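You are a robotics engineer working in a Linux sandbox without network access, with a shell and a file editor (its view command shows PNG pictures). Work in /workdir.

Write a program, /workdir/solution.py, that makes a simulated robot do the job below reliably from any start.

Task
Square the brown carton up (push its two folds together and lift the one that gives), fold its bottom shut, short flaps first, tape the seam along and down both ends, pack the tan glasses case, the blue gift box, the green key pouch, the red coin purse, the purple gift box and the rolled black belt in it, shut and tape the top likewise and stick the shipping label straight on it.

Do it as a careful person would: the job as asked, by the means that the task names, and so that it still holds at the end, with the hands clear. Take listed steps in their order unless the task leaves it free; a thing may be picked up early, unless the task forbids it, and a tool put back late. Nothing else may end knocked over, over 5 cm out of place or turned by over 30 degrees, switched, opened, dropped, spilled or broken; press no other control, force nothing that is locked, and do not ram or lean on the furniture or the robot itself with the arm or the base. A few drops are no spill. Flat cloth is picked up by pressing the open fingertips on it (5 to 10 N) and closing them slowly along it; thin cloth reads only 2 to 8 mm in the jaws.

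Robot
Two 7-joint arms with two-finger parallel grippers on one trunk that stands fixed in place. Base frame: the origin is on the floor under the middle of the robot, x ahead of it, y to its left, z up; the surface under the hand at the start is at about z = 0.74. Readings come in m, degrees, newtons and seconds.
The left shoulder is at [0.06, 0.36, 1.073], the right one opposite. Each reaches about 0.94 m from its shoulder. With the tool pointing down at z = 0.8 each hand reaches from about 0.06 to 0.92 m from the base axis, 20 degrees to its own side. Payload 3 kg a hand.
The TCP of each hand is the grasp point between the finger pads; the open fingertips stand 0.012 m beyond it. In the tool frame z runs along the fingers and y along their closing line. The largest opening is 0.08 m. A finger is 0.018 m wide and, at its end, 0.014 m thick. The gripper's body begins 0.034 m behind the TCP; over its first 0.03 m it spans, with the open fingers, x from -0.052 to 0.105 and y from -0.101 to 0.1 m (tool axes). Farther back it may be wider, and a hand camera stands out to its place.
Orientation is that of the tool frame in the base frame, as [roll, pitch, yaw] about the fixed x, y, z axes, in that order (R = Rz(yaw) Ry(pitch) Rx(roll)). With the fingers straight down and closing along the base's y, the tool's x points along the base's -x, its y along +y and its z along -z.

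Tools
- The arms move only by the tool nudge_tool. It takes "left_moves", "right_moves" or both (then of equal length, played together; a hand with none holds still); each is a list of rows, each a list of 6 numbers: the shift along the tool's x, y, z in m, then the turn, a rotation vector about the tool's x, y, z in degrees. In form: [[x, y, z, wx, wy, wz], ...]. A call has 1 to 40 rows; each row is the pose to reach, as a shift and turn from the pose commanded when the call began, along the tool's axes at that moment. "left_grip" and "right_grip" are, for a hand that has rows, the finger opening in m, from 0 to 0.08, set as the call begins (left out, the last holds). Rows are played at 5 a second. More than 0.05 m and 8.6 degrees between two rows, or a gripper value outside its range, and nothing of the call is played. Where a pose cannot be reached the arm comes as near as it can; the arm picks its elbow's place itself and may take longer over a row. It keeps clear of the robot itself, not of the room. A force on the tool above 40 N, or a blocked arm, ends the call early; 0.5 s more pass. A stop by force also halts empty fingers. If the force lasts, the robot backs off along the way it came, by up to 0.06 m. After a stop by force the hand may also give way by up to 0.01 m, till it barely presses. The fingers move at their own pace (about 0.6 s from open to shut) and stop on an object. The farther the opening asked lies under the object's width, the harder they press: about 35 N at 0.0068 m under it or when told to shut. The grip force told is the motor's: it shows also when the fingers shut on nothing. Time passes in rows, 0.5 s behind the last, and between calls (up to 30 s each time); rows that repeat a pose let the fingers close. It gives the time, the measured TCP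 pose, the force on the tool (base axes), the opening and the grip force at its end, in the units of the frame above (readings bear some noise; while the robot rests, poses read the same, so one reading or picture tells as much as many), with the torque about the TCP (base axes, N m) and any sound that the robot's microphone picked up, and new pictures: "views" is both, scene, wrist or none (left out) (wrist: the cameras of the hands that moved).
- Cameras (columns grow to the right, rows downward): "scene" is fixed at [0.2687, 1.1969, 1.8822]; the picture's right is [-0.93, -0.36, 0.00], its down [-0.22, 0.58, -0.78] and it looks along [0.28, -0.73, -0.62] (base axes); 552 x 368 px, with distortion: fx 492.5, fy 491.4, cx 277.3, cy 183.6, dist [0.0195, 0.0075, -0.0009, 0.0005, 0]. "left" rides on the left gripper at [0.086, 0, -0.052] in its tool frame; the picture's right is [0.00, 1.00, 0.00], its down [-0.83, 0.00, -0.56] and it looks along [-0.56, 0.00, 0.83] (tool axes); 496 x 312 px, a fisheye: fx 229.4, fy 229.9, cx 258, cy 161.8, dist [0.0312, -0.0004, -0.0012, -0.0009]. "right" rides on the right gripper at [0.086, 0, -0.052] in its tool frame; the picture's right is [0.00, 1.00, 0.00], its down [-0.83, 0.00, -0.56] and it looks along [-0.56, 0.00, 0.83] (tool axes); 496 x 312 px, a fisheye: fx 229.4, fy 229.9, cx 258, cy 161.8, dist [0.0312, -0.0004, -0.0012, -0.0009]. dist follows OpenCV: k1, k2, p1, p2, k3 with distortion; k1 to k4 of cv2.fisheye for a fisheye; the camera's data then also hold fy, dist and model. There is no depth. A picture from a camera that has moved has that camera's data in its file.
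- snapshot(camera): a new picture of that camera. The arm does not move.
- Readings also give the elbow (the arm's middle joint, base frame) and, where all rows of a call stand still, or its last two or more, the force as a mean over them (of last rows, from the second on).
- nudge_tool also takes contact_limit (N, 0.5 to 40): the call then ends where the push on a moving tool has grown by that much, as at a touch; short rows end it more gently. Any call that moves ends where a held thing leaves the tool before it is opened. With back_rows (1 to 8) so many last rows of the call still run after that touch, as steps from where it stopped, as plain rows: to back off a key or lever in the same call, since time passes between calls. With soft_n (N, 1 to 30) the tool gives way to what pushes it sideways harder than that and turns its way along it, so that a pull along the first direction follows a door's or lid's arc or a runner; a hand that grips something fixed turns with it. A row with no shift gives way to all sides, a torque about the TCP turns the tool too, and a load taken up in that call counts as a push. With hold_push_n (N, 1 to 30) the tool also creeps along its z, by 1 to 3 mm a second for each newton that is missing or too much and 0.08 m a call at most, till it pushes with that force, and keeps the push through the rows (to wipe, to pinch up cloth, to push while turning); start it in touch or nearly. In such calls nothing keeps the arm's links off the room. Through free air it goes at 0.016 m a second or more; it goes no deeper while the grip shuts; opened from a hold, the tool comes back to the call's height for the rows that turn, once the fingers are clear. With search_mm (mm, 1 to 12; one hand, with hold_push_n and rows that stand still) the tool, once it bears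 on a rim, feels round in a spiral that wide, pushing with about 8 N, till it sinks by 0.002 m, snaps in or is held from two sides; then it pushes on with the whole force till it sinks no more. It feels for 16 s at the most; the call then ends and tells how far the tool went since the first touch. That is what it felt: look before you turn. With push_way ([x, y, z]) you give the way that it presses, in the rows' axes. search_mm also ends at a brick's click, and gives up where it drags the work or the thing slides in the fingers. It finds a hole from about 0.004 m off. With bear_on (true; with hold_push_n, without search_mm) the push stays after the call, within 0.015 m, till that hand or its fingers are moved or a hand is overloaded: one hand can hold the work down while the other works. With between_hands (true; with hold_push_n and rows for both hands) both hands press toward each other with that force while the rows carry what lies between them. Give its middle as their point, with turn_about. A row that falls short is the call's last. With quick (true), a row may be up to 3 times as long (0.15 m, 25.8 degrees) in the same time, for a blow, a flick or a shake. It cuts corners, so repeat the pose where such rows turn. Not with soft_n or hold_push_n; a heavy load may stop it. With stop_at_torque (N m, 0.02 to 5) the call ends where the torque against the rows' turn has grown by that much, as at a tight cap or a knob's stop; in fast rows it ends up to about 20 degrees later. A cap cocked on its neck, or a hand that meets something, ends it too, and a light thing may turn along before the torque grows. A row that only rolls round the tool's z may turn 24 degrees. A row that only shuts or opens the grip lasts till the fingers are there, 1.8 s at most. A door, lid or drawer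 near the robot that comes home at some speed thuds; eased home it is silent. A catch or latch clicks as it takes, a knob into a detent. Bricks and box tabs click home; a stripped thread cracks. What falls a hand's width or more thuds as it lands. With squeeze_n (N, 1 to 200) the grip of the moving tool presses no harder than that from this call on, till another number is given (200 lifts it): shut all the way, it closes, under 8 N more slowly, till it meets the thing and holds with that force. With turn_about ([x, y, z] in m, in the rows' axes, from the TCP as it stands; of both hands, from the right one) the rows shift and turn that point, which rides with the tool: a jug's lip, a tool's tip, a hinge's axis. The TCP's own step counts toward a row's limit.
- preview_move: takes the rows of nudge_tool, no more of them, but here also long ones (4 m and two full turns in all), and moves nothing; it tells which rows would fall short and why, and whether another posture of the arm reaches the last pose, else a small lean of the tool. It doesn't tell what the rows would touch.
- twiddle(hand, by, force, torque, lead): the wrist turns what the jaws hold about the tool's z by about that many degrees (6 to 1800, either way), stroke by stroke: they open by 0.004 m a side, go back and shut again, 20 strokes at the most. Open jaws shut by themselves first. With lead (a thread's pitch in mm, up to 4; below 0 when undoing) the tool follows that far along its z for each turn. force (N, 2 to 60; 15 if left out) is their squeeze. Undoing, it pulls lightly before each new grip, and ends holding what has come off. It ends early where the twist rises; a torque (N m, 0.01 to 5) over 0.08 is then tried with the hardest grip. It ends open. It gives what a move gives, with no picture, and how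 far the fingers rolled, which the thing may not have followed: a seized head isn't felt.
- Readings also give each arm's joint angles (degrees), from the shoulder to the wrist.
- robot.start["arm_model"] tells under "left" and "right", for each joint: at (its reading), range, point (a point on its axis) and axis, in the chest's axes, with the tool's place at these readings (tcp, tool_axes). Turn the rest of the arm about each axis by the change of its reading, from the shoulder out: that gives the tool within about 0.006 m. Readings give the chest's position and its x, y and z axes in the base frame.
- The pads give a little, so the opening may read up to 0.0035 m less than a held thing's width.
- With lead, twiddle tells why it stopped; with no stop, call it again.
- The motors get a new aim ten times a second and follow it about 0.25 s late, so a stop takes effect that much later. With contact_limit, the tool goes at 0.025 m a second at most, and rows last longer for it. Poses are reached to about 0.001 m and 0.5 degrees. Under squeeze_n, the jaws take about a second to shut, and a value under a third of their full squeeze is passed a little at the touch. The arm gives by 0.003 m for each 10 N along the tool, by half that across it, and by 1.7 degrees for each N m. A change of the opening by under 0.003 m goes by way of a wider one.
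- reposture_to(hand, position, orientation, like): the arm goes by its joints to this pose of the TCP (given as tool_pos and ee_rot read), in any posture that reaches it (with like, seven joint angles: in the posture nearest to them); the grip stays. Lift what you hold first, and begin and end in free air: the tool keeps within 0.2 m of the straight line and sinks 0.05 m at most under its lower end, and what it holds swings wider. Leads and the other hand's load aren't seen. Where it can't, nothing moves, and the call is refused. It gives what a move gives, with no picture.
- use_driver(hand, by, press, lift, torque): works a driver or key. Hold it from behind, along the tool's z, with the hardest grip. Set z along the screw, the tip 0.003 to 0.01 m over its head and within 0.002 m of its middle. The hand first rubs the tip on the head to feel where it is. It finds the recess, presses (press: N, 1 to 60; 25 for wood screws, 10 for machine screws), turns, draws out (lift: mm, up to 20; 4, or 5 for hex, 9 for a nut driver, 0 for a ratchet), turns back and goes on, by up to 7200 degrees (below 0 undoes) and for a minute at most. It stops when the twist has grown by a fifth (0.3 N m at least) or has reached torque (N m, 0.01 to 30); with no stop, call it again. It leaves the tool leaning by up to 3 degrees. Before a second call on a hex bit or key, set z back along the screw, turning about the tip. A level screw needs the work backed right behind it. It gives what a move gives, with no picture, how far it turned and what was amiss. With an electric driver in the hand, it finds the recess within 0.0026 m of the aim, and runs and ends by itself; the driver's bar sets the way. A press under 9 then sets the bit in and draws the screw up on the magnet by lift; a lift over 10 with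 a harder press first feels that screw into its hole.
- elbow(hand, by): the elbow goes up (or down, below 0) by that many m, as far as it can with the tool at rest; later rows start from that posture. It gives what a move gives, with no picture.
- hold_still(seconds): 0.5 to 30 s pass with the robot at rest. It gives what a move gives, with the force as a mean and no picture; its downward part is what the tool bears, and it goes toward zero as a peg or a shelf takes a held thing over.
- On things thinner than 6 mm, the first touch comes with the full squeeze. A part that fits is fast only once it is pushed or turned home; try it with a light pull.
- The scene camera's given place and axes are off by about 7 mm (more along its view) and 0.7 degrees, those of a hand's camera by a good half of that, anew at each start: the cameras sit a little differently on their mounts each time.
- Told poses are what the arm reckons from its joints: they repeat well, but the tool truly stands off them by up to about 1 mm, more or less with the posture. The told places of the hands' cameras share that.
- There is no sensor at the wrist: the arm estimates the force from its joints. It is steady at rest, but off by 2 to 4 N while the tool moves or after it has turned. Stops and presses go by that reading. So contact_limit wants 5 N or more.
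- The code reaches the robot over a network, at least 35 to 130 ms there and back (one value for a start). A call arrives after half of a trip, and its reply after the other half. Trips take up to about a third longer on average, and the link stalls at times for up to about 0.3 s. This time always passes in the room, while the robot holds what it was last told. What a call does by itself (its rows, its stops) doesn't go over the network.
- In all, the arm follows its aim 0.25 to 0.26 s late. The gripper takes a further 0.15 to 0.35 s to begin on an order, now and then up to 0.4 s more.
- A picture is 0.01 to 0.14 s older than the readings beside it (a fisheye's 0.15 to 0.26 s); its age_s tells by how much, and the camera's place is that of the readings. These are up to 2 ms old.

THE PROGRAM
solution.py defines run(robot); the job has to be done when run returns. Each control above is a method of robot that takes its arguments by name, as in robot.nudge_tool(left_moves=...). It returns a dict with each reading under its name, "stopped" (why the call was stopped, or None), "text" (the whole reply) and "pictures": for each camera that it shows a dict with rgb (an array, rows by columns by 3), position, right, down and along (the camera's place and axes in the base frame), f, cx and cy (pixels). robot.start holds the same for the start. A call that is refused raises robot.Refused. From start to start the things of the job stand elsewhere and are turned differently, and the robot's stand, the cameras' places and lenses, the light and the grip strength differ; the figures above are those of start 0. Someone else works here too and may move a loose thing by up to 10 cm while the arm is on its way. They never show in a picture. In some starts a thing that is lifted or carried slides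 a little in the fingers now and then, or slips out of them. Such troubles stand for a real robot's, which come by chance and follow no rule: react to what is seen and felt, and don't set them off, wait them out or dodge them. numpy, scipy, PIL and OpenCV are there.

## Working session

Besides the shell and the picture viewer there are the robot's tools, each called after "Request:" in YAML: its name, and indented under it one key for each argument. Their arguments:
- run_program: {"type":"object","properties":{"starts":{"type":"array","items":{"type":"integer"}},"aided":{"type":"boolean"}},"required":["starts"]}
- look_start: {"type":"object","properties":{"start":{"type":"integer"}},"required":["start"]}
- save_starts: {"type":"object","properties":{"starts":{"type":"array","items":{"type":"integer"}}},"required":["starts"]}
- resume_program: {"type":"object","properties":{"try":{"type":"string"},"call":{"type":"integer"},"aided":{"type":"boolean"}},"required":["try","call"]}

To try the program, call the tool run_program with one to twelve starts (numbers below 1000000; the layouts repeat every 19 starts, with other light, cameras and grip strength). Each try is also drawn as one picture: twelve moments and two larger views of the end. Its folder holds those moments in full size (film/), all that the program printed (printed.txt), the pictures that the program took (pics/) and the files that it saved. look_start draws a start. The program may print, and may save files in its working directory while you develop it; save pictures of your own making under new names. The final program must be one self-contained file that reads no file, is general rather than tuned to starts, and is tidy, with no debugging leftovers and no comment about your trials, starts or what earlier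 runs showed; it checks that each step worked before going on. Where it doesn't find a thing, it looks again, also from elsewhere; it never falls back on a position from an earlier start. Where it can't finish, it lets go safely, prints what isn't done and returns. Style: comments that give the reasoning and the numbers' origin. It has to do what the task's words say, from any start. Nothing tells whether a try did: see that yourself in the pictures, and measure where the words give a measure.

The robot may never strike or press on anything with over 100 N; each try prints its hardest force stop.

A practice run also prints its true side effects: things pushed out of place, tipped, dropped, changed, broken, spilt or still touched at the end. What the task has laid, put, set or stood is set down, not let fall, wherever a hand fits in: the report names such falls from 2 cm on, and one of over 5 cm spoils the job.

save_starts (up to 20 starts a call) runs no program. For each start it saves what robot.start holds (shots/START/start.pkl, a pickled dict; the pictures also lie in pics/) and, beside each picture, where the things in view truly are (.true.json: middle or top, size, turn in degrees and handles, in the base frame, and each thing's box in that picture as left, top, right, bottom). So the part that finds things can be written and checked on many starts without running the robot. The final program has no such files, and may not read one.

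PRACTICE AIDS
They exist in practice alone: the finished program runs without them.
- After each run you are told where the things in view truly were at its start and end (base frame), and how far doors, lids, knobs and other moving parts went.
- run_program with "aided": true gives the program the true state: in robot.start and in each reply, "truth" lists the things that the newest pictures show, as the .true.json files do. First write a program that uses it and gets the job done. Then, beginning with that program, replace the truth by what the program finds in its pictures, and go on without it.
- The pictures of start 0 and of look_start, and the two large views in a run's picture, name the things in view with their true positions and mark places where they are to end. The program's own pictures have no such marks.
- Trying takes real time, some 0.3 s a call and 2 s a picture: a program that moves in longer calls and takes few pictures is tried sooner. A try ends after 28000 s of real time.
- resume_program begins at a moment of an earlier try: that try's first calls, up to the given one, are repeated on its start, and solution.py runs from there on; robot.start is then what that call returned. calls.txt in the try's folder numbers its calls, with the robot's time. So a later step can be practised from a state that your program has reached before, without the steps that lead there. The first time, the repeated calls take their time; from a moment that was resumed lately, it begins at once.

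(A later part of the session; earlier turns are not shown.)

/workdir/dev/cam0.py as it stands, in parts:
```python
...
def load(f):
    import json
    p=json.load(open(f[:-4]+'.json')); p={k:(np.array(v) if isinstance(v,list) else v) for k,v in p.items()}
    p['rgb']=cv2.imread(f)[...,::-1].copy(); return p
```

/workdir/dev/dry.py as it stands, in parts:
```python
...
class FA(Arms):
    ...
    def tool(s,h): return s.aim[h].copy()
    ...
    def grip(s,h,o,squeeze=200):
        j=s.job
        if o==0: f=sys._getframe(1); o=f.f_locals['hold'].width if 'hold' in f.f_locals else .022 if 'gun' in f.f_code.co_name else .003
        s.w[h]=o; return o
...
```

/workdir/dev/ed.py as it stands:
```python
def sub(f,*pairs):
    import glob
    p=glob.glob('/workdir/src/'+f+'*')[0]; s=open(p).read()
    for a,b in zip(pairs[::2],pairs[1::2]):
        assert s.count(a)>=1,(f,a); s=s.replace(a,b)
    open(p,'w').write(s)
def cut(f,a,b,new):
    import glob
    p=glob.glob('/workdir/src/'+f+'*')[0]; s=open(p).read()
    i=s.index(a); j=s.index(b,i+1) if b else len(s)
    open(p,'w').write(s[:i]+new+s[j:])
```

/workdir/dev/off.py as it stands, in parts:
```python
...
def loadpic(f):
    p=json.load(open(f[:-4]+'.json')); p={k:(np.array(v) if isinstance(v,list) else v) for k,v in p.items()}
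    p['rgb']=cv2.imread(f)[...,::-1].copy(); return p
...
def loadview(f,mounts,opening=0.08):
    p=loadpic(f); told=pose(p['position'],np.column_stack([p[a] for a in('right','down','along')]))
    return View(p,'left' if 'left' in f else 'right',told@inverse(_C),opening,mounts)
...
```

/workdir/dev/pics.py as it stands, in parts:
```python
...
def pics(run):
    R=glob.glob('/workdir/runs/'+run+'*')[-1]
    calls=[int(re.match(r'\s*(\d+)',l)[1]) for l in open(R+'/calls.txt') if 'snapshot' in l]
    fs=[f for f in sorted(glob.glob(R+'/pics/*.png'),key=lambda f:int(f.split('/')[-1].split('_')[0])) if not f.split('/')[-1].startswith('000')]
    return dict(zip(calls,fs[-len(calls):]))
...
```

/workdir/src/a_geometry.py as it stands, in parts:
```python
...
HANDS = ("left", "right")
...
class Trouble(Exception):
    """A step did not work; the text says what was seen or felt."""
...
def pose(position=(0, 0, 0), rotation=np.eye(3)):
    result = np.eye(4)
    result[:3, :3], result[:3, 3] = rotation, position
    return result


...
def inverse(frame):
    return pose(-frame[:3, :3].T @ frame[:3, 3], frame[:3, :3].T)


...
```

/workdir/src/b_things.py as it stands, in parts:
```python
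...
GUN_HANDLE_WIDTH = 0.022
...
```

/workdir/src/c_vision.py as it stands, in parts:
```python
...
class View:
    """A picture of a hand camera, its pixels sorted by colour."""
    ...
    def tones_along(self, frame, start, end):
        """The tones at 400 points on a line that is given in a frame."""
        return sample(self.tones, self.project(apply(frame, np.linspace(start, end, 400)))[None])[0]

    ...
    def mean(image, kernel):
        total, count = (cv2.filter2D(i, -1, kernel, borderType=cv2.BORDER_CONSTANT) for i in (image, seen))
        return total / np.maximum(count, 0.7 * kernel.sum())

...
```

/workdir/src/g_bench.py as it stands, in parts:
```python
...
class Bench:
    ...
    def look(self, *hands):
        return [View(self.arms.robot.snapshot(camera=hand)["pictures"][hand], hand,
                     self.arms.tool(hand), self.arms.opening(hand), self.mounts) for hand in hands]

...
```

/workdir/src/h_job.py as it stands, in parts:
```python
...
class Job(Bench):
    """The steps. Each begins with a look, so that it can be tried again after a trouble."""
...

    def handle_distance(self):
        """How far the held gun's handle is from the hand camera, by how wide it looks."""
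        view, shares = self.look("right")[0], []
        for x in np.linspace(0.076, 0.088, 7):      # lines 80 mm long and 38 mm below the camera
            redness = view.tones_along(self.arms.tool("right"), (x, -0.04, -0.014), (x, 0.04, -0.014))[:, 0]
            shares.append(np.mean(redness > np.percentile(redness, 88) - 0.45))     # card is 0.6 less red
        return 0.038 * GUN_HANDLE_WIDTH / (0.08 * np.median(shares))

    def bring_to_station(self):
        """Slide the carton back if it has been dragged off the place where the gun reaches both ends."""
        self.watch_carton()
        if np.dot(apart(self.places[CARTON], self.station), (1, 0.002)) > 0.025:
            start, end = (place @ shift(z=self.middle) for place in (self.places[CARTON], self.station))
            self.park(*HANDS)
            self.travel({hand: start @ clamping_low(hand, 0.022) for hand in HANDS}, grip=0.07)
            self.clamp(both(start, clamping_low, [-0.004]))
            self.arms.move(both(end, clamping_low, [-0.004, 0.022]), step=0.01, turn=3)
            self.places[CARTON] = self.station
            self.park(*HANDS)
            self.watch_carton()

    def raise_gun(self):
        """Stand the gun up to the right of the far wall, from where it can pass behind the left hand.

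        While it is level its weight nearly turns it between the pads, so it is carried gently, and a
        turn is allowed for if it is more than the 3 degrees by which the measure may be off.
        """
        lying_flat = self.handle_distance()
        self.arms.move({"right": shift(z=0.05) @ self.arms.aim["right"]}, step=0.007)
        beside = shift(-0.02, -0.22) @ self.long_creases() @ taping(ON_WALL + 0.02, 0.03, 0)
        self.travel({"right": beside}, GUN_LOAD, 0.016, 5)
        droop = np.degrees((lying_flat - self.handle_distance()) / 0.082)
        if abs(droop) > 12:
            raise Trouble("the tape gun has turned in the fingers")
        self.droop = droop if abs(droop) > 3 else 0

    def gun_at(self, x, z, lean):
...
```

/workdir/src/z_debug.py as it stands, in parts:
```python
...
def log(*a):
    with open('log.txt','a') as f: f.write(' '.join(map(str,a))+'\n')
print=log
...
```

```bash
cd /workdir; cat src/z_debug.py src/mk.py dev/s.sh dev/ed.py dev/pics.py; ls runs | tail -20
```

```text
# ======== debug harness
import pickle, base64, traceback, time as _time
def log(*a):
    with open('log.txt','a') as f: f.write(' '.join(map(str,a))+'\n')
print=log
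def _p(T): return '%.0f %.0f %.0f'%tuple(T[:3,3]*1000)
class Spy:
    def __init__(s,r): s.r=r; s.start=r.start; s.Refused=r.Refused; s.n=N0; s.truth={}; s.fresh={}; s.ang={}
    def __getattr__(s,name):
        def call(**k):
            s.n+=1
            try: r=getattr(s.r,name)(**k)
            except Exception as e: log(' c%d'%s.n,name,'REFUSED',e); raise
            if name=='snapshot':
                s.fresh={t['name']:t for t in r.get('truth') or []}; s.truth.update(s.fresh); o=['%s=%.0f'%(''.join(w[0] for w in n.split()[2:]),t['now']) for n,t in s.fresh.items() if 'now' in t and abs(t['now']-s.ang.get(n,0))>.7]
                s.ang.update({n:t['now'] for n,t in s.fresh.items() if 'now' in t and abs(t['now']-s.ang.get(n,0))>.7})
                if o: log(' c%d snap'%s.n,*o)
                return r
            if name=='preview_move': return r
            o=' c%d t%.0f'%(s.n,r['clock'])
            if name!='nudge_tool': o+=' '+name
            for h in HANDS:
                if h+'_moves' in k or name=='hold_still' or k.get('hand')==h: o+=' |%s %s F%s w%.0f'%(h[0].upper(),' '.join('%.0f'%(x*1000) for x in r[h+'_tool_pos']),','.join('%d'%round(x) for x in r[h+'_wrist_force']),r[h+'_grip_width']*1000)
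            if 'right_moves' in k and abs(r['right_grip_width']-.023)<.002 and r['right_grasp_force']>10: o+=' T%s'%','.join('%.1f'%x for x in r['right_torque'])+' w%.1f'%(r['right_grip_width']*1000)
            log(o,r.get('heard') or '',*(['STOP',r['stopped'][:260]] if r['stopped'] else []),*['SHORT '+l[:220] for l in r['text'].split('\n') if 'out of reach' in l])
            return r
        return call
def _true(job,name):
    d=job.arms.robot.truth; n={GUN:'red tape gun',CARTON:'brown carton'}.get(name,name)
    if name==CARTON and job.carton_solid.halves[0,0]<0.13:
        t=d.get('brown carton inside'); return t and level(*t['top'][:2],t['yaw'])
    n=n.split(' on ')[0]
    if n not in d: return None
    L=level(*d[n]['centre'][:2],d[n]['yaw'])
    if name==GUN: return L@shift(-.034,-.017)
    if name==LABEL: return L@level(0,0,90,0)
    if name==CARTON: return L@level(0,0,90,0)@shift(0,-.085 if job.carton_solid.halves[0,2]<.01 else 0)
    return L
def _err(job,name):
    T=_true(job,name); P=job.places[name]
    return '%s (%.0f %.0f %.1f)'%(name.split()[0],*P[:2,3]*1000,yaw_of(P))+('' if T is None else ' err(%.0f %.0f %.0f)'%(*(P-T)[:2,3]*1000,wrap(yaw_of(P)-yaw_of(T),180)*(name!=BELT)))
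_fit,_search,_sup=fit,search,[]
def fit(*a,**k):
    r=_fit(*a,**k); _sup.append('f'+','.join('%.2f'%x for x in r[1])); return r
def search(*a,**k):
    r=_search(*a,**k); _sup.append('s%.2f'%r[0][0]); return r
class Dbg(Job):
    def look(s,*h):
        s.arms.robot.truth={} if not getattr(s,'_sv',0) else s.arms.robot.truth
        V=super().look(*h)
        for v in V: v.src=(dict(v.picture,rgb=cv2.imencode('.png',np.uint8(v.picture['rgb']))[1]),v.hand,s.arms.tool(v.hand),s.arms.opening(v.hand))
        return V
    def locate(s,name,views,*a,**k):
        pickle.dump(dict(name=name,views=[v.src for v in views],mounts=s.mounts,prior=s.places[name],true=_true(s,name),carton=(s.carton_solid.halves[0],s.middle,s.short,s.long),places=s.places,truth=s.arms.robot.truth),open('loc_%d.pkl'%s.arms.robot.n,'wb'))
        _sup.clear(); r=super().locate(name,views,*a,**k); log('LOC',_err(s,name),'off',r and round(r*1000),*_sup); return r
    def survey(s,names,*a,**k):
        _sup.clear(); s._sv=1
        try: r=super().survey(names,*a,**k)
        except Trouble: log('SURVEY',*_sup); raise
        finally: s._sv=0
        pickle.dump(dict(names=names,views=[v.src for v in r],mounts=s.mounts,true={n:_true(s,n) for n in names}),open('sur_%d.pkl'%s.arms.robot.n,'wb'))
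        log('SURVEY',len(r),*[n[:4]+_err(s,n).split('err')[-1] for n in names]); return r
    def handle_distance(s):
        r=super().handle_distance(); p=s.__dict__.pop('_hd',None)
        if s.arms.aim['right'][2,2]<-.9: s._hd=r
        else: log('droop',round(np.degrees((p-r)/.082),1))
        return r
    def seen_inside(s,*a):
        r=super().seen_inside(*a); log('INSIDE %.2f'%r); return r
    def tape_contrasts(s):
        r=super().tape_contrasts(); log('TAPE',*['%.2f'%v for v in r.values()]); return r
    def check_label(s):
        try: super().check_label()
        finally: log('label',_sup[-1])
    def shift_item(s,name,hold,goal):
        log('SHIFT',name,hold.hand,'carry' if hold.width else 'slide',_p(goal)); return super().shift_item(name,hold,goal)
    def steps(s):
        def wrapped(i,text,f):
            def g():
                st={k:v for k,v in s.__dict__.items() if k not in('arms','carton_shape','carton_solid')}; st['aim']=s.arms.aim; st['load']=s.load and tuple(s.load)
                st['cs']=s.carton_shape.__dict__; st['cl']=s.carton_solid.__dict__; st['leaflet']=[(c.__dict__,p) for c,p in s.leaflet]
                pickle.dump((i,s.arms.robot.n,st),open('state_%d.pkl'%s.arms.robot.n,'wb')); log('STEP',i,text,'@%d'%s.arms.robot.n)
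                try: f()
                except Trouble as e:
                    log('TROUBLE',e)
                    if HALT and not isinstance(e,Slipped): raise KeyError('halt')
                    raise
                if i==LAST<25:
                    st={k:v for k,v in s.__dict__.items() if k not in('arms','carton_shape','carton_solid')}; st['aim']=s.arms.aim; st['load']=s.load and tuple(s.load)
                    st['cs']=s.carton_shape.__dict__; st['cl']=s.carton_solid.__dict__; st['leaflet']=[(c.__dict__,p) for c,p in s.leaflet]
                    pickle.dump((i+1,s.arms.robot.n,st),open('state_%d.pkl'%s.arms.robot.n,'wb')); raise KeyError('halt')
            return g
        return [(t,wrapped(i,t,f)) for i,(t,f) in enumerate(super().steps())][FIRST:LAST+1]
def peek(job,cam='scene'): job.arms.robot.snapshot(camera=cam)
def run(robot):
    job=Dbg(Spy(robot))
    if STATE:
        import zlib
        st=pickle.loads(zlib.decompress(base64.b64decode(STATE)))[2]; job.arms.aim=st.pop('aim')
        job.carton_shape=Shape.__new__(Shape); job.carton_shape.__dict__=st.pop('cs'); job.carton_solid=Solid.__new__(Solid); job.carton_solid.__dict__=st.pop('cl')
        for k,(d,p) in enumerate(st.setdefault('leaflet',[])): c=Solid.__new__(Solid); c.__dict__=d; st['leaflet'][k]=(c,p)
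        job.__dict__.update(st); job.load=job.load and Load(*job.load); h=job.carton_solid.halves[0]
        job.carton_shape,job.carton_solid=standing(job.middle,job.short,job.long) if h[0]<.13 else (FLAT_SHAPE,FLAT_SOLID) if h[2]<.01 else lying(88)
    try:
        if 'experiment' in globals(): experiment(job)
        elif hasattr(job,'do'): job.do()
        else:
            for t,f in job.steps(): f()
    except Trouble: pass
    except KeyError as e:
        if 'halt' not in str(e): log('EXC',traceback.format_exc()[-700:])
    except Exception: log('EXC',traceback.format_exc()[-700:])
    log('END @%d'%job.arms.robot.n)
#!/usr/bin/env python3
# mk.py final | mk.py LAST [state.pkl] [experiment.py]
import sys,glob,base64,pickle,zlib
src=''.join(open(f).read() for f in sorted(glob.glob('/workdir/src/[a-y]_*.py')))
if sys.argv[1]!='final':
    st=[a for a in sys.argv if a.endswith('.pkl')]; first=n0=0; S=''
    if st: b=open(st[0],'rb').read(); first,n0,_=pickle.loads(b); S=base64.b64encode(zlib.compress(b)).decode()
    src+='\nHALT=%d'%('halt' in sys.argv)+'\nFIRST,LAST,N0,STATE=%d,%s,%d,%r\n'%(first,sys.argv[1],n0,S)+open('/workdir/src/z_debug.py').read()
    for a in sys.argv[2:]:
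        if a.endswith('.py'): src+=open(a).read()
compile(src,'s','exec'); open('/workdir/solution.py','w').write(src); G={'__name__':'x'}; exec(src,G)
import dis,builtins
def lint(c):
    for i in dis.get_instructions(c):
        if i.opname=='LOAD_GLOBAL' and i.argval not in G and not hasattr(builtins,i.argval) and i.argval!='experiment': print('UNDEFINED',i.argval,c.co_name)
    for k in c.co_consts:
        if hasattr(k,'co_code'): lint(k)
lint(compile(src,'s','exec'))
#!/bin/bash
# s.sh [prefix]: troubles and doubtful looks only
cd /workdir; P=${1:-$(ls runs | tail -1 | cut -c1-3)}
for R in runs/$P*; do echo "## $R"; python3 - $R/log.txt <<'PY'
import sys,re
step=None
for l in open(sys.argv[1]):
    l=l.rstrip()
    if l.startswith('STEP'): step=l; continue
    show=False
    if l.startswith('LOC'):
        f=[float(x) for x in re.findall(r' f([\d.]+)',l)]; e=re.search(r'err\((.*?)\)',l); o=re.search(r'off (\w+)',l)[1]
        show=max(f)<.7 or (e and max(abs(float(x)) for x in e[1].split())>4) or o=='None' or int(o)>15
    elif re.match(r' c\d',l): show=bool(re.search('STOP|SHORT|REFUSED|thud',l)) and 'changed by as much' not in l
    elif l.startswith('droop'): show=abs(float(l.split()[1]))>3
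    elif l.startswith('INSIDE'): show=float(l.split()[1])<.55
    elif l.startswith('SURVEY') and step and step.startswith('STEP 0'): show=not l.startswith('SURVEY 6') or bool(re.search(r'[ (]-?([4-9]|\d\d)[ )]',l[9:]))
    elif l.startswith(('TAPE','label','Done','END')): print('  '+l); continue
    else: show=not l.startswith(('SHIFT','Trying'))
    if show:
        if step: print(step); step=None
        print('  '+l[:700 if l.startswith(('EXC',' ')) else 230][:330])
PY
done; date

def sub(f,*pairs):
    import glob
    p=glob.glob('/workdir/src/'+f+'*')[0]; s=open(p).read()
    for a,b in zip(pairs[::2],pairs[1::2]):
        assert s.count(a)>=1,(f,a); s=s.replace(a,b)
    open(p,'w').write(s)
def cut(f,a,b,new):
    import glob
    p=glob.glob('/workdir/src/'+f+'*')[0]; s=open(p).read()
    i=s.index(a); j=s.index(b,i+1) if b else len(s)
    open(p,'w').write(s[:i]+new+s[j:])
#!/usr/bin/env python3
# pics.py run call... -> picture files of these snapshot calls
import sys,glob,re
def pics(run):
    R=glob.glob('/workdir/runs/'+run+'*')[-1]
    calls=[int(re.match(r'\s*(\d+)',l)[1]) for l in open(R+'/calls.txt') if 'snapshot' in l]
    fs=[f for f in sorted(glob.glob(R+'/pics/*.png'),key=lambda f:int(f.split('/')[-1].split('_')[0])) if not f.split('/')[-1].startswith('000')]
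    return dict(zip(calls,fs[-len(calls):]))
if __name__=='__main__':
    P=pics(sys.argv[1]); print(*([P[int(c)] for c in sys.argv[2:]] if sys.argv[2:] else P))
060_start143
061_start156
061_start159
062_start175
062_start178
063_start153
063_start155
063_start161
063_start169
064_start153
064_start169
065_start169
065_start195
065_start198
065_start202
066_start169
066_start195
066_start198
066_start202
067_start195
```

```bash
cd /workdir; cat > dev/t7.py <<'E'
exec(open('/workdir/dev/off.py').read())
from pics import pics
M={h:np.zeros(6) for h in HANDS}
def hd(f,mode):
    v=loadview(f,M,.022); tool=v.told@inverse(_C); S=[]
    for x in np.linspace(.076,.088,7):
        t=v.tones_along(tool,(x,-.04,-.014),(x,.04,-.014)); r=t[:,0]
        red=r>np.percentile(r,88)-.45
        if mode==0: S.append(red.mean())
        elif mode==1: S.append((red|(t[:,2]<-2.2)).mean())
        else:
            red=r>max(np.percentile(r,88),np.percentile(r,97)-.1)-.45
            S.append((red|(t[:,2]<-2.2)).mean())
    return .038*.022/(.08*np.median(S))
for R in sorted(glob.glob('runs/06[0-46]*')):
    L=open(R+'/log.txt').read().split('\n'); P=pics(R[5:]); o=[]
    for i,l in enumerate(L):
        if l.startswith('droop'):
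            n=int(re.match(r' c(\d+)',[x for x in L[:i] if x.startswith(' c') and 'snap' not in x][-1])[1])
            b=n+1; a=max(k for k in P if k<n)
            o.append('/'.join('%.1f'%np.degrees((hd(P[a],t)-hd(P[b],t))/.082) for t in (0,1,2))+'(%.0f)'%(1000*hd(P[a],1)))
            if R.endswith('066_start169') and b==365:
                v=loadview(P[b],M,.022); tool=v.told@inverse(_C)
                np.set_printoptions(precision=1,suppress=True,linewidth=200)
                print(v.tones_along(tool,(.082,-.04,-.014),(.082,.04,-.014))[::12].T[[0,2]])
    print(R,*o)
E
cd /workdir; PYTHONPATH=dev python3 dev/t7.py
```

```text
Traceback (most recent call last):
  File "/workdir/dev/t7.py", line 1, in <module>
    exec(open('/workdir/dev/off.py').read())
    ~~~~^^^^^^^^^^^^^^^^^^^^^^^^^^^^^^^^^^^^
  File "<string>", line 3, in <module>
  File "/workdir/src/a_geometry.py", line 12, in <module>
    import cv2
ModuleNotFoundError: No module named 'cv2'
```

```bash
cd /workdir; python3 dev/t7.py
```

```text
runs/060_start133 0.6/0.6/0.6(43) 2.2/2.2/2.2(42) 0.9/0.9/0.9(43)
runs/060_start137
runs/060_start140 1.3/1.3/1.3(44)
runs/060_start143 1.3/1.3/1.3(44) 1.3/1.3/1.3(45)
runs/061_start156 0.9/0.9/0.9(44)
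runs/061_start159 0.3/0.3/0.3(44)
runs/062_start175 1.5/1.5/1.5(43) 0.6/0.6/0.6(44)
runs/062_start178 0.6/0.6/0.6(43) 0.9/0.9/0.9(43)
runs/063_start153 0.3/0.3/0.3(42) 0.0/0.0/0.0(42) 0.0/0.0/0.0(41) 0.0/0.0/0.0(41)
runs/063_start155 0.7/0.7/0.7(38) 1.3/1.3/1.3(37) 1.3/1.3/1.3(37) 1.2/1.2/1.2(39) 0.7/0.7/0.7(38)
runs/063_start161 1.3/1.3/1.3(45) 0.7/0.7/0.7(46) 1.7/1.7/1.7(46) 1.0/1.0/1.0(45) 2.2/2.2/2.2(45)
runs/063_start169 1.2/1.2/1.2(30) 0.5/0.5/0.5(31) 0.6/0.6/0.6(31) 1.5/1.5/1.5(29) 0.9/0.9/0.9(31)
runs/064_start153 0.0/0.0/0.0(41) 0.3/0.3/0.3(43)
runs/064_start169 0.5/0.5/0.5(31)
[[ 0.3  0.3  0.2 -0.  -0.3 -0.3 -0.2  0.5  0.5  0.5 -0.3 -0.3 -0.3  0.4  0.6  1.2  0.9  1.   1.1  1.   0.9  1.   0.9  1.4  1.1  1.1  1.1  1.1  1.1  0.9  0.3  0.3  0.3  0.3]
 [ 0.2 -0.4 -0.2 -0.5 -0.1 -0.1 -0.2 -0.7 -0.7 -0.8 -0.2 -0.2 -0.2 -0.3 -0.4 -0.8 -2.5 -2.5 -2.5 -2.4 -2.5 -2.5 -2.5 -2.3 -0.9 -0.9 -0.9 -0.9 -0.8 -0.6  0.3  0.3  0.3  0.3]]
runs/066_start169 0.8/0.8/0.8(31) 4.6/4.6/4.6(30) 0.3/0.3/0.3(31)
runs/066_start195
runs/066_start198 1.6/1.6/1.6(45) 0.6/0.6/0.6(44)
runs/066_start202 0.8/0.8/0.8(50) 0.4/0.4/0.4(50)
```

```bash
cd /workdir; cat > /tmp/e.py <<'E'
exec(open('/workdir/dev/ed.py').read())
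cut('h_','    def handle_distance','    def bring_to_station','''    def handle_distance(self):
        """How far the held gun's handle is from the hand camera, by how wide it looks."""
        view, shares = self.look("right")[0], []
        camera = pose(view.told[:3, 3], self.arms.tool("right")[:3, :3])
        for x in np.linspace(-0.010, 0.002, 7):     # lines across the handle, 80 mm long and 38 mm from the camera
            redness, _, brightness = view.tones_along(camera, (x, -0.04, 0.038), (x, 0.04, 0.038)).T
            lit = brightness > -2                   # where the handle nearly touches the lens it is black
            shares.append(np.mean(~lit | (redness > np.percentile(redness[lit], 90) - 0.45)))   # card is 0.6 less red
        return 0.038 * GUN_HANDLE_WIDTH / (0.08 * np.median(shares))

''')
sub('h_','''        While it is level its weight nearly turns it between the pads, so it is carried gently, and a
        turn is allowed for if it is more than the 3 degrees by which the measure may be off.
''','''        While it is level its weight nearly turns it between the pads, so it is carried gently. If it has
        turned all the same it is gripped anew, and if it turns again that is allowed for.
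''','''        droop = np.degrees((lying_flat - self.handle_distance()) / 0.082)
        if abs(droop) > 12:
            raise Trouble("the tape gun has turned in the fingers")
        self.droop = droop if abs(droop) > 3 else 0
''','''        # The lines are 82 mm from the grip. A gun that has held firm reads 0 to 2.2 degrees.
        droop = np.degrees((lying_flat - self.handle_distance()) / 0.082) - 1
        limit, self.droop = 12 if self.droop else 2.5, droop if abs(droop) > 2.5 else 0
        if abs(droop) > limit:
            raise Trouble("the tape gun has turned in the fingers")
''')
E
python3 /tmp/e.py; python3 - <<'E'
s=open('/workdir/dev/t7.py').read()
s=s.replace("red=r>max(np.percentile(r,88),np.percentile(r,97)-.1)-.45\n            S.append((red|(t[:,2]<-2.2)).mean())","lit=t[:,2]>-2; S.append((~lit|(r>np.percentile(r[lit],90)-.45)).mean())").replace("for t in (0,1,2)","for t in (0,2)").replace("and b==365","and 0").replace("runs/06[0-46]*","runs/06[0-6]*")
open('/workdir/dev/t7.py','w').write(s)
E
python3 dev/t7.py
```

```text
runs/060_start133 0.6/0.6(43) 2.2/2.2(42) 0.9/1.2(43)
runs/060_start137
runs/060_start140 1.3/1.3(44)
runs/060_start143 1.3/1.3(44) 1.3/2.4(45)
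runs/061_start156 0.9/0.9(44)
runs/061_start159 0.3/0.3(44)
runs/062_start175 1.5/1.5(43) 0.6/0.6(44)
runs/062_start178 0.6/0.6(43) 0.9/1.2(43)
runs/063_start153 0.3/0.3(42) 0.0/0.0(42) 0.0/0.3(41) 0.0/0.0(41)
runs/063_start155 0.7/0.7(38) 1.3/1.3(37) 1.3/1.3(37) 1.2/1.2(39) 0.7/0.7(38)
runs/063_start161 1.3/1.3(45) 0.7/0.7(46) 1.7/1.7(46) 1.0/1.3(45) 2.2/2.2(45)
runs/063_start169 1.2/1.2(30) 0.5/0.5(31) 0.6/0.6(31) 1.5/1.4(29) 0.9/0.9(31)
runs/064_start153 0.0/0.0(41) 0.3/0.3(43)
runs/064_start169 0.5/0.5(31)
runs/065_start169
runs/065_start195
runs/065_start198
runs/065_start202
runs/066_start169 0.8/0.8(31) 4.6/4.6(30) 0.3/0.5(31)
runs/066_start195
runs/066_start198 1.6/1.6(45) 0.6/0.6(44)
runs/066_start202 0.8/0.8(50) 0.4/0.4(50)
```

```bash
cd /workdir; for r in runs/06[0-6]*; do echo $r $(grep -h '^droop' $r/log.txt | cut -d' ' -f2); done; grep -n "_C\b" dev/off.py | head -5; grep -n "def loadview" -A8 dev/off.py
```

```text
runs/060_start133 -1.8954993051989049 0.13206475682034519 -1.2726284003332995
runs/060_start137
runs/060_start140 -0.6723670365223476
runs/060_start143 -0.6679998003892008 -0.7772695315260503
runs/061_start156 -1.3
runs/061_start159 -1.3
runs/062_start175 0.2 -1.1
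runs/062_start178 -0.7 -1.0
runs/063_start153 -0.2 -1.1 -0.7 -0.3
runs/063_start155 -0.1 0.5 0.3 0.2 -0.2
runs/063_start161 -0.5 -1.1 0.2 -0.4 0.5
runs/063_start169 44.0 19.9 61.1 23.8 130.4
runs/064_start153 -0.3 -0.6
runs/064_start169 -1.2
runs/065_start169
runs/065_start195
runs/065_start198
runs/065_start202
runs/066_start169 -1.3 -14.5 -1.2
runs/066_start195
runs/066_start198 0.0 -0.3
runs/066_start202 -0.6 -0.6
8:_C=pose([0.086,0,-0.052],np.array([[0,1,0],[-.8268,0,-.5625],[-.5625,0,.8268]]).T)
11:    return View(p,'left' if 'left' in f else 'right',told@inverse(_C),opening,mounts)
9:def loadview(f,mounts,opening=0.08):
10-    p=loadpic(f); told=pose(p['position'],np.column_stack([p[a] for a in('right','down','along')]))
11-    return View(p,'left' if 'left' in f else 'right',told@inverse(_C),opening,mounts)
12-def truth(s):
13-    d=things_(s%19); o={}
14-    extra={8:([0.798,-0.173],5),16:([0.777,-0.269],7)}
15-    if s%19 in extra: d['red tape gun']=dict(centre=extra[s%19][0],yaw=extra[s%19][1])
16-    L=lambda n,a=0: level(*d[n]['centre'][:2],d[n]['yaw']+a)
17-    for n in ATTITUDES: o[n]=L(n)
```

```bash
cd /workdir; cat > dev/t7.py <<'E'
exec(open('/workdir/dev/off.py').read())
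from pics import pics
import pickle
class A: pass
for R in sorted(glob.glob('runs/06[0-6]*')):
    L=open(R+'/log.txt').read().split('\n'); P=pics(R[5:]); o=[]
    s=sorted(glob.glob(R+'/sur_*.pkl'))
    if not s: continue
    d=pickle.load(open(s[0],'rb')); p,h,tool,op=[v for v in d['views'] if v[1]=='right'][0]
    C=inverse(tool)@pose(p['position'],np.column_stack([p[a] for a in('right','down','along')]))
    def hd(f):
        p=loadpic(f); told=pose(p['position'],np.column_stack([p[a] for a in('right','down','along')])); tool=told@inverse(C)
        j=A(); j.arms=A(); j.arms.tool=lambda h:tool; j.look=lambda h:[View(p,'right',tool,.022,d['mounts'])]
        return Job.handle_distance(j)
    for i,l in enumerate(L):
        if l.startswith('droop'):
            n=int(re.match(r' c(\d+)',[x for x in L[:i] if x.startswith(' c') and 'snap' not in x][-1])[1])
            b=n+1; a=max(k for k in P if k<n)
            o.append('%.1f'%np.degrees((hd(P[a])-hd(P[b]))/.082)+'(%.0f|%.1f)'%(1000*hd(P[a]),float(l.split()[1])))
    print(R,np.round(C[:3,3]*1000),np.round(C[:3,2],2),*o)
E
python3 dev/t7.py; sed -n 1,8p dev/off.py
```

```text
runs/060_start133 [ 86.   1. -53.] [-0.56 -0.    0.83] 0.6(43|-1.9) 2.2(42|0.1) 1.1(42|-1.3)
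runs/060_start137 [ 86.   0. -53.] [-0.56 -0.    0.83]
runs/060_start140 [ 85.  -0. -53.] [-0.56  0.    0.83] 1.2(43|-0.7)
runs/060_start143 [ 86.   0. -53.] [-0.56  0.    0.83] 1.1(42|-0.7) 2.2(44|-0.8)
runs/061_start156 [ 86.   1. -53.] [-0.56  0.    0.83] 0.9(44|-1.3)
runs/061_start159 [ 87.   0. -53.] [-0.56 -0.    0.83] 0.0(44|-1.3)
runs/062_start175 [ 86.   0. -53.] [-0.56  0.    0.83] 1.5(43|0.2) 0.3(43|-1.1)
runs/062_start178 [ 87.   0. -53.] [-0.56 -0.    0.83] 0.6(44|-0.7) 1.6(44|-1.0)
runs/063_start153 [ 87.  -0. -53.] [-0.56 -0.    0.83] 0.0(41|-0.2) 0.0(42|-1.1) 0.3(41|-0.7) 0.3(41|-0.3)
runs/063_start155 [ 86.  -0. -53.] [-0.56  0.    0.83] 0.6(44|-0.1) 1.5(43|0.5) 1.7(42|0.3) 1.3(45|0.2) 0.6(43|-0.2)
runs/063_start161 [ 86.   1. -53.] [-0.56  0.    0.83] 1.2(43|-0.5) 0.6(44|-1.1) 1.5(44|0.2) 1.2(43|-0.4) 1.8(43|0.5)
runs/063_start169 [ 87.  -0. -53.] [-0.56 -0.    0.83] -1.0(10|44.0) -1.1(10|19.9) -1.1(10|61.1) -1.1(10|23.8) -1.1(10|130.4)
runs/064_start153 [ 87.  -0. -53.] [-0.56 -0.    0.83] 0.3(41|-0.3) 0.0(42|-0.6)
runs/064_start169 [ 87.  -0. -53.] [-0.56  0.    0.83] -0.9(10|-1.2)
runs/065_start169 [ 87.  -0. -53.] [-0.56 -0.    0.83]
runs/065_start195 [ 86.  -0. -53.] [-0.56 -0.    0.83]
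runs/065_start198 [ 86.   0. -53.] [-0.56  0.    0.83]
runs/065_start202 [ 84.   1. -50.] [-0.56  0.    0.83]
runs/066_start169 [ 87.  -0. -53.] [-0.56 -0.    0.83] -1.0(10|-1.3) -0.9(10|-14.5) -0.9(10|-1.2)
runs/066_start195 [ 86.  -0. -53.] [-0.56 -0.    0.83]
runs/066_start198 [ 86.   0. -53.] [-0.56  0.    0.83] 1.4(42|0.0) 0.6(42|-0.3)
runs/066_start202 [ 84.   1. -51.] [-0.56  0.    0.83] 1.0(40|-0.6) 0.5(39|-0.6)
# offline helpers: loads src modules
import sys,glob,re,json,time; sys.path.insert(0,'/workdir/dev')
for f in sorted(glob.glob('/workdir/src/[a-y]_*.py')): exec(compile(open(f).read(),f,'exec'))
from lay import things as things_
def loadpic(f):
    p=json.load(open(f[:-4]+'.json')); p={k:(np.array(v) if isinstance(v,list) else v) for k,v in p.items()}
    p['rgb']=cv2.imread(f)[...,::-1].copy(); return p
_C=pose([0.086,0,-0.052],np.array([[0,1,0],[-.8268,0,-.5625],[-.5625,0,.8268]]).T)
```

```bash
cd /workdir; grep -B7 '^droop' runs/066_start169/log.txt | head -9; python3 dev/pics.py 066_start169 362 365; f=$(python3 dev/pics.py 066_start169 362); cat ${f%.png}.json; echo; f=$(python3 dev/pics.py 066_start198 | grep -o "[0-9]*: 'runs[^']*right.png'" | head -1); python3 - <<'E'
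import pickle,glob
for r in ('066_start169','066_start198','066_start202'):
    d=pickle.load(open(sorted(glob.glob('/workdir/runs/'+r+'/sur_*.pkl'))[0],'rb')); print(d['mounts']['right'].round(4),{k:v for k,v in d['views'][1][0].items() if k!='rgb'})
E
```

```text
 c94 t320 |R 763 -183 809 F1,2,1 w45 
 c95 t323 |R 762 -183 769 F-2,-1,-1 w45 
 c96 t324 |R 762 -183 770 F-2,0,-2 w24 
 c97 t325 |R 774 -184 770 F-2,-2,-1 w24 
 c98 t326 |R 774 -184 769 F-2,-3,0 w22 T0.1,-0.3,-0.3 w22.0 
 c100 t329 |R 774 -184 819 F-1,-2,-6 w22 T-0.1,0.2,-0.2 w21.9 
 c101 t337 |R 806 -209 1128 F1,-2,-5 w22 T0.1,0.2,0.1 w21.9 
droop -1.3
--
/workdir/runs/066_start169/pics/407_right.png /workdir/runs/066_start169/pics/410_right.png
{"position": [0.6857, -0.1786, 0.822], "right": [0.0539, 0.9986, -0.0008], "down": [0.823, -0.0439, 0.5663], "along": [0.5655, -0.0311, -0.8242], "f": 229.4, "cx": 258.0, "cy": 161.8, "fy": 229.9, "dist": [0.0312, -0.0004, -0.0012, -0.0009], "model": "fisheye", "age_s": 0.249}
[-0.0063  0.002   0.0141 -0.0027 -0.0026  0.0045] {'position': array([ 0.4565, -0.0603,  1.1205]), 'right': array([0.    , 1.    , 0.0014]), 'down': array([ 0.7384, -0.0009,  0.6744]), 'along': array([ 0.6744,  0.0009, -0.7384]), 'f': 229.4, 'cx': 258.0, 'cy': 161.8, 'fy': 229.9, 'dist': array([ 0.0312, -0.0004, -0.0012, -0.0009]), 'model': 'fisheye', 'age_s': 0.23}
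[-0.0052 -0.0009 -0.0036  0.0033 -0.0009 -0.0014] {'position': array([ 0.4575, -0.0595,  1.1209]), 'right': array([-1.7e-03,  1.0e+00, -8.0e-04]), 'down': array([0.7398, 0.0018, 0.6728]), 'along': array([ 6.728e-01,  5.000e-04, -7.398e-01]), 'f': 229.4, 'cx': 258.0, 'cy': 161.8, 'fy': 229.9, 'dist': array([ 0.0312, -0.0004, -0.0012, -0.0009]), 'model': 'fisheye', 'age_s': 0.24}
[ 0.0016 -0.0011 -0.0132 -0.0019  0.0005 -0.0041] {'position': array([ 0.4599, -0.0594,  1.1183]), 'right': array([-4.0e-04,  1.0e+00,  3.7e-03]), 'down': array([ 0.7419, -0.0022,  0.6705]), 'along': array([ 0.6705,  0.003 , -0.7419]), 'f': 229.4, 'cx': 258.0, 'cy': 161.8, 'fy': 229.9, 'dist': array([ 0.0312, -0.0004, -0.0012, -0.0009]), 'model': 'fisheye', 'age_s': 0.214}
```

```bash
cd /workdir; sed -i 's/camera = pose(view.told\[:3, 3\]/camera = pose(view.camera()[:3, 3]/' src/h_job.py; sed -i "s/        return Job.handle_distance(j)/        if '198' in R: print(np.round(tool[:3,3]*1000,1))\n        return Job.handle_distance(j)/" dev/t7.py; python3 dev/t7.py | sed 's/\[ 8[4-7]\..*0.83\]//'; grep -B3 '^droop' runs/066_start198/log.txt; git -C /workdir log --oneline 2>/dev/null | head -3; grep -n "def handle_distance" -A8 solution.py | head -12
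```

```text
runs/060_start133  0.9(44|-1.9) 1.9(42|0.1) 1.2(43|-1.3)
runs/060_start137 
runs/060_start140  1.0(44|-0.7)
runs/060_start143  1.3(44|-0.7) 1.7(46|-0.8)
runs/061_start156  0.9(44|-1.3)
runs/061_start159  0.3(44|-1.3)
runs/062_start175  1.5(43|0.2) 0.6(44|-1.1)
runs/062_start178  0.6(43|-0.7) 0.9(43|-1.0)
runs/063_start153  0.3(42|-0.2) 0.0(42|-1.1) 0.0(41|-0.7) 0.0(41|-0.3)
runs/063_start155  0.7(38|-0.1) 1.3(37|0.5) 1.3(37|0.3) 1.2(39|0.2) 0.7(38|-0.2)
runs/063_start161  1.0(45|-0.5) 0.7(46|-1.1) 1.7(46|0.2) 1.3(45|-0.4) 2.2(45|0.5)
runs/063_start169  1.1(30|44.0) 0.5(31|19.9) 0.6(31|61.1) 1.3(29|23.8) 1.1(32|130.4)
runs/064_start153  0.0(41|-0.3) 0.0(43|-0.6)
runs/064_start169  0.5(31|-1.2)
runs/065_start169 
runs/065_start195 
runs/065_start198 
runs/065_start202 
runs/066_start169  0.8(31|-1.3) 4.7(30|-14.5) 0.3(31|-1.2)
runs/066_start195 
[ 776.6 -190.4  769.9]
[ 809.  -216.9 1128.5]
[ 776.6 -190.4  769.9]
[ 774.6 -188.8  768.8]
[ 813.7 -211.5 1044.2]
[ 774.6 -188.8  768.8]
runs/066_start198  1.6(45|0.0) 0.6(44|-0.3)
runs/066_start202  0.8(50|-0.6) 0.4(50|-0.6)
 c116 t380 |R 777 -190 770 F2,1,0 w22 T-0.0,0.1,-0.1 w22.1 
 c118 t383 |R 776 -190 818 F1,0,-5 w22 T-0.1,0.4,0.0 w21.8 
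 c119 t391 |R 809 -219 1127 F3,4,-4 w22 T-0.1,0.3,-0.1 w21.8 
droop 0.0
--
 c380 t1071 |R 774 -188 769 F1,0,-1 w22 T0.1,-0.1,-0.1 w22.1 
 c382 t1073 |R 774 -188 819 F0,1,-3 w22 T-0.2,0.1,-0.0 w21.8 
 c383 t1081 |R 814 -213 1043 F3,5,-3 w22 T-0.2,0.1,0.0 w21.8 
droop -0.3
1695:    def handle_distance(self):
1696-        """How far the held gun's handle is from the hand camera, by how wide it looks."""
1697-        view, shares = self.look("right")[0], []
1698-        for x in np.linspace(0.076, 0.088, 7):      # lines 80 mm long and 38 mm below the camera
1699-            redness = view.tones_along(self.arms.tool("right"), (x, -0.04, -0.014), (x, 0.04, -0.014))[:, 0]
1700-            shares.append(np.mean(redness > np.percentile(redness, 88) - 0.45))     # card is 0.6 less red
1701-        return 0.038 * GUN_HANDLE_WIDTH / (0.08 * np.median(shares))
1702-
1703-    def bring_to_station(self):
--
2157:    def handle_distance(s):
2158-        r=super().handle_distance(); p=s.__dict__.pop('_hd',None)
```

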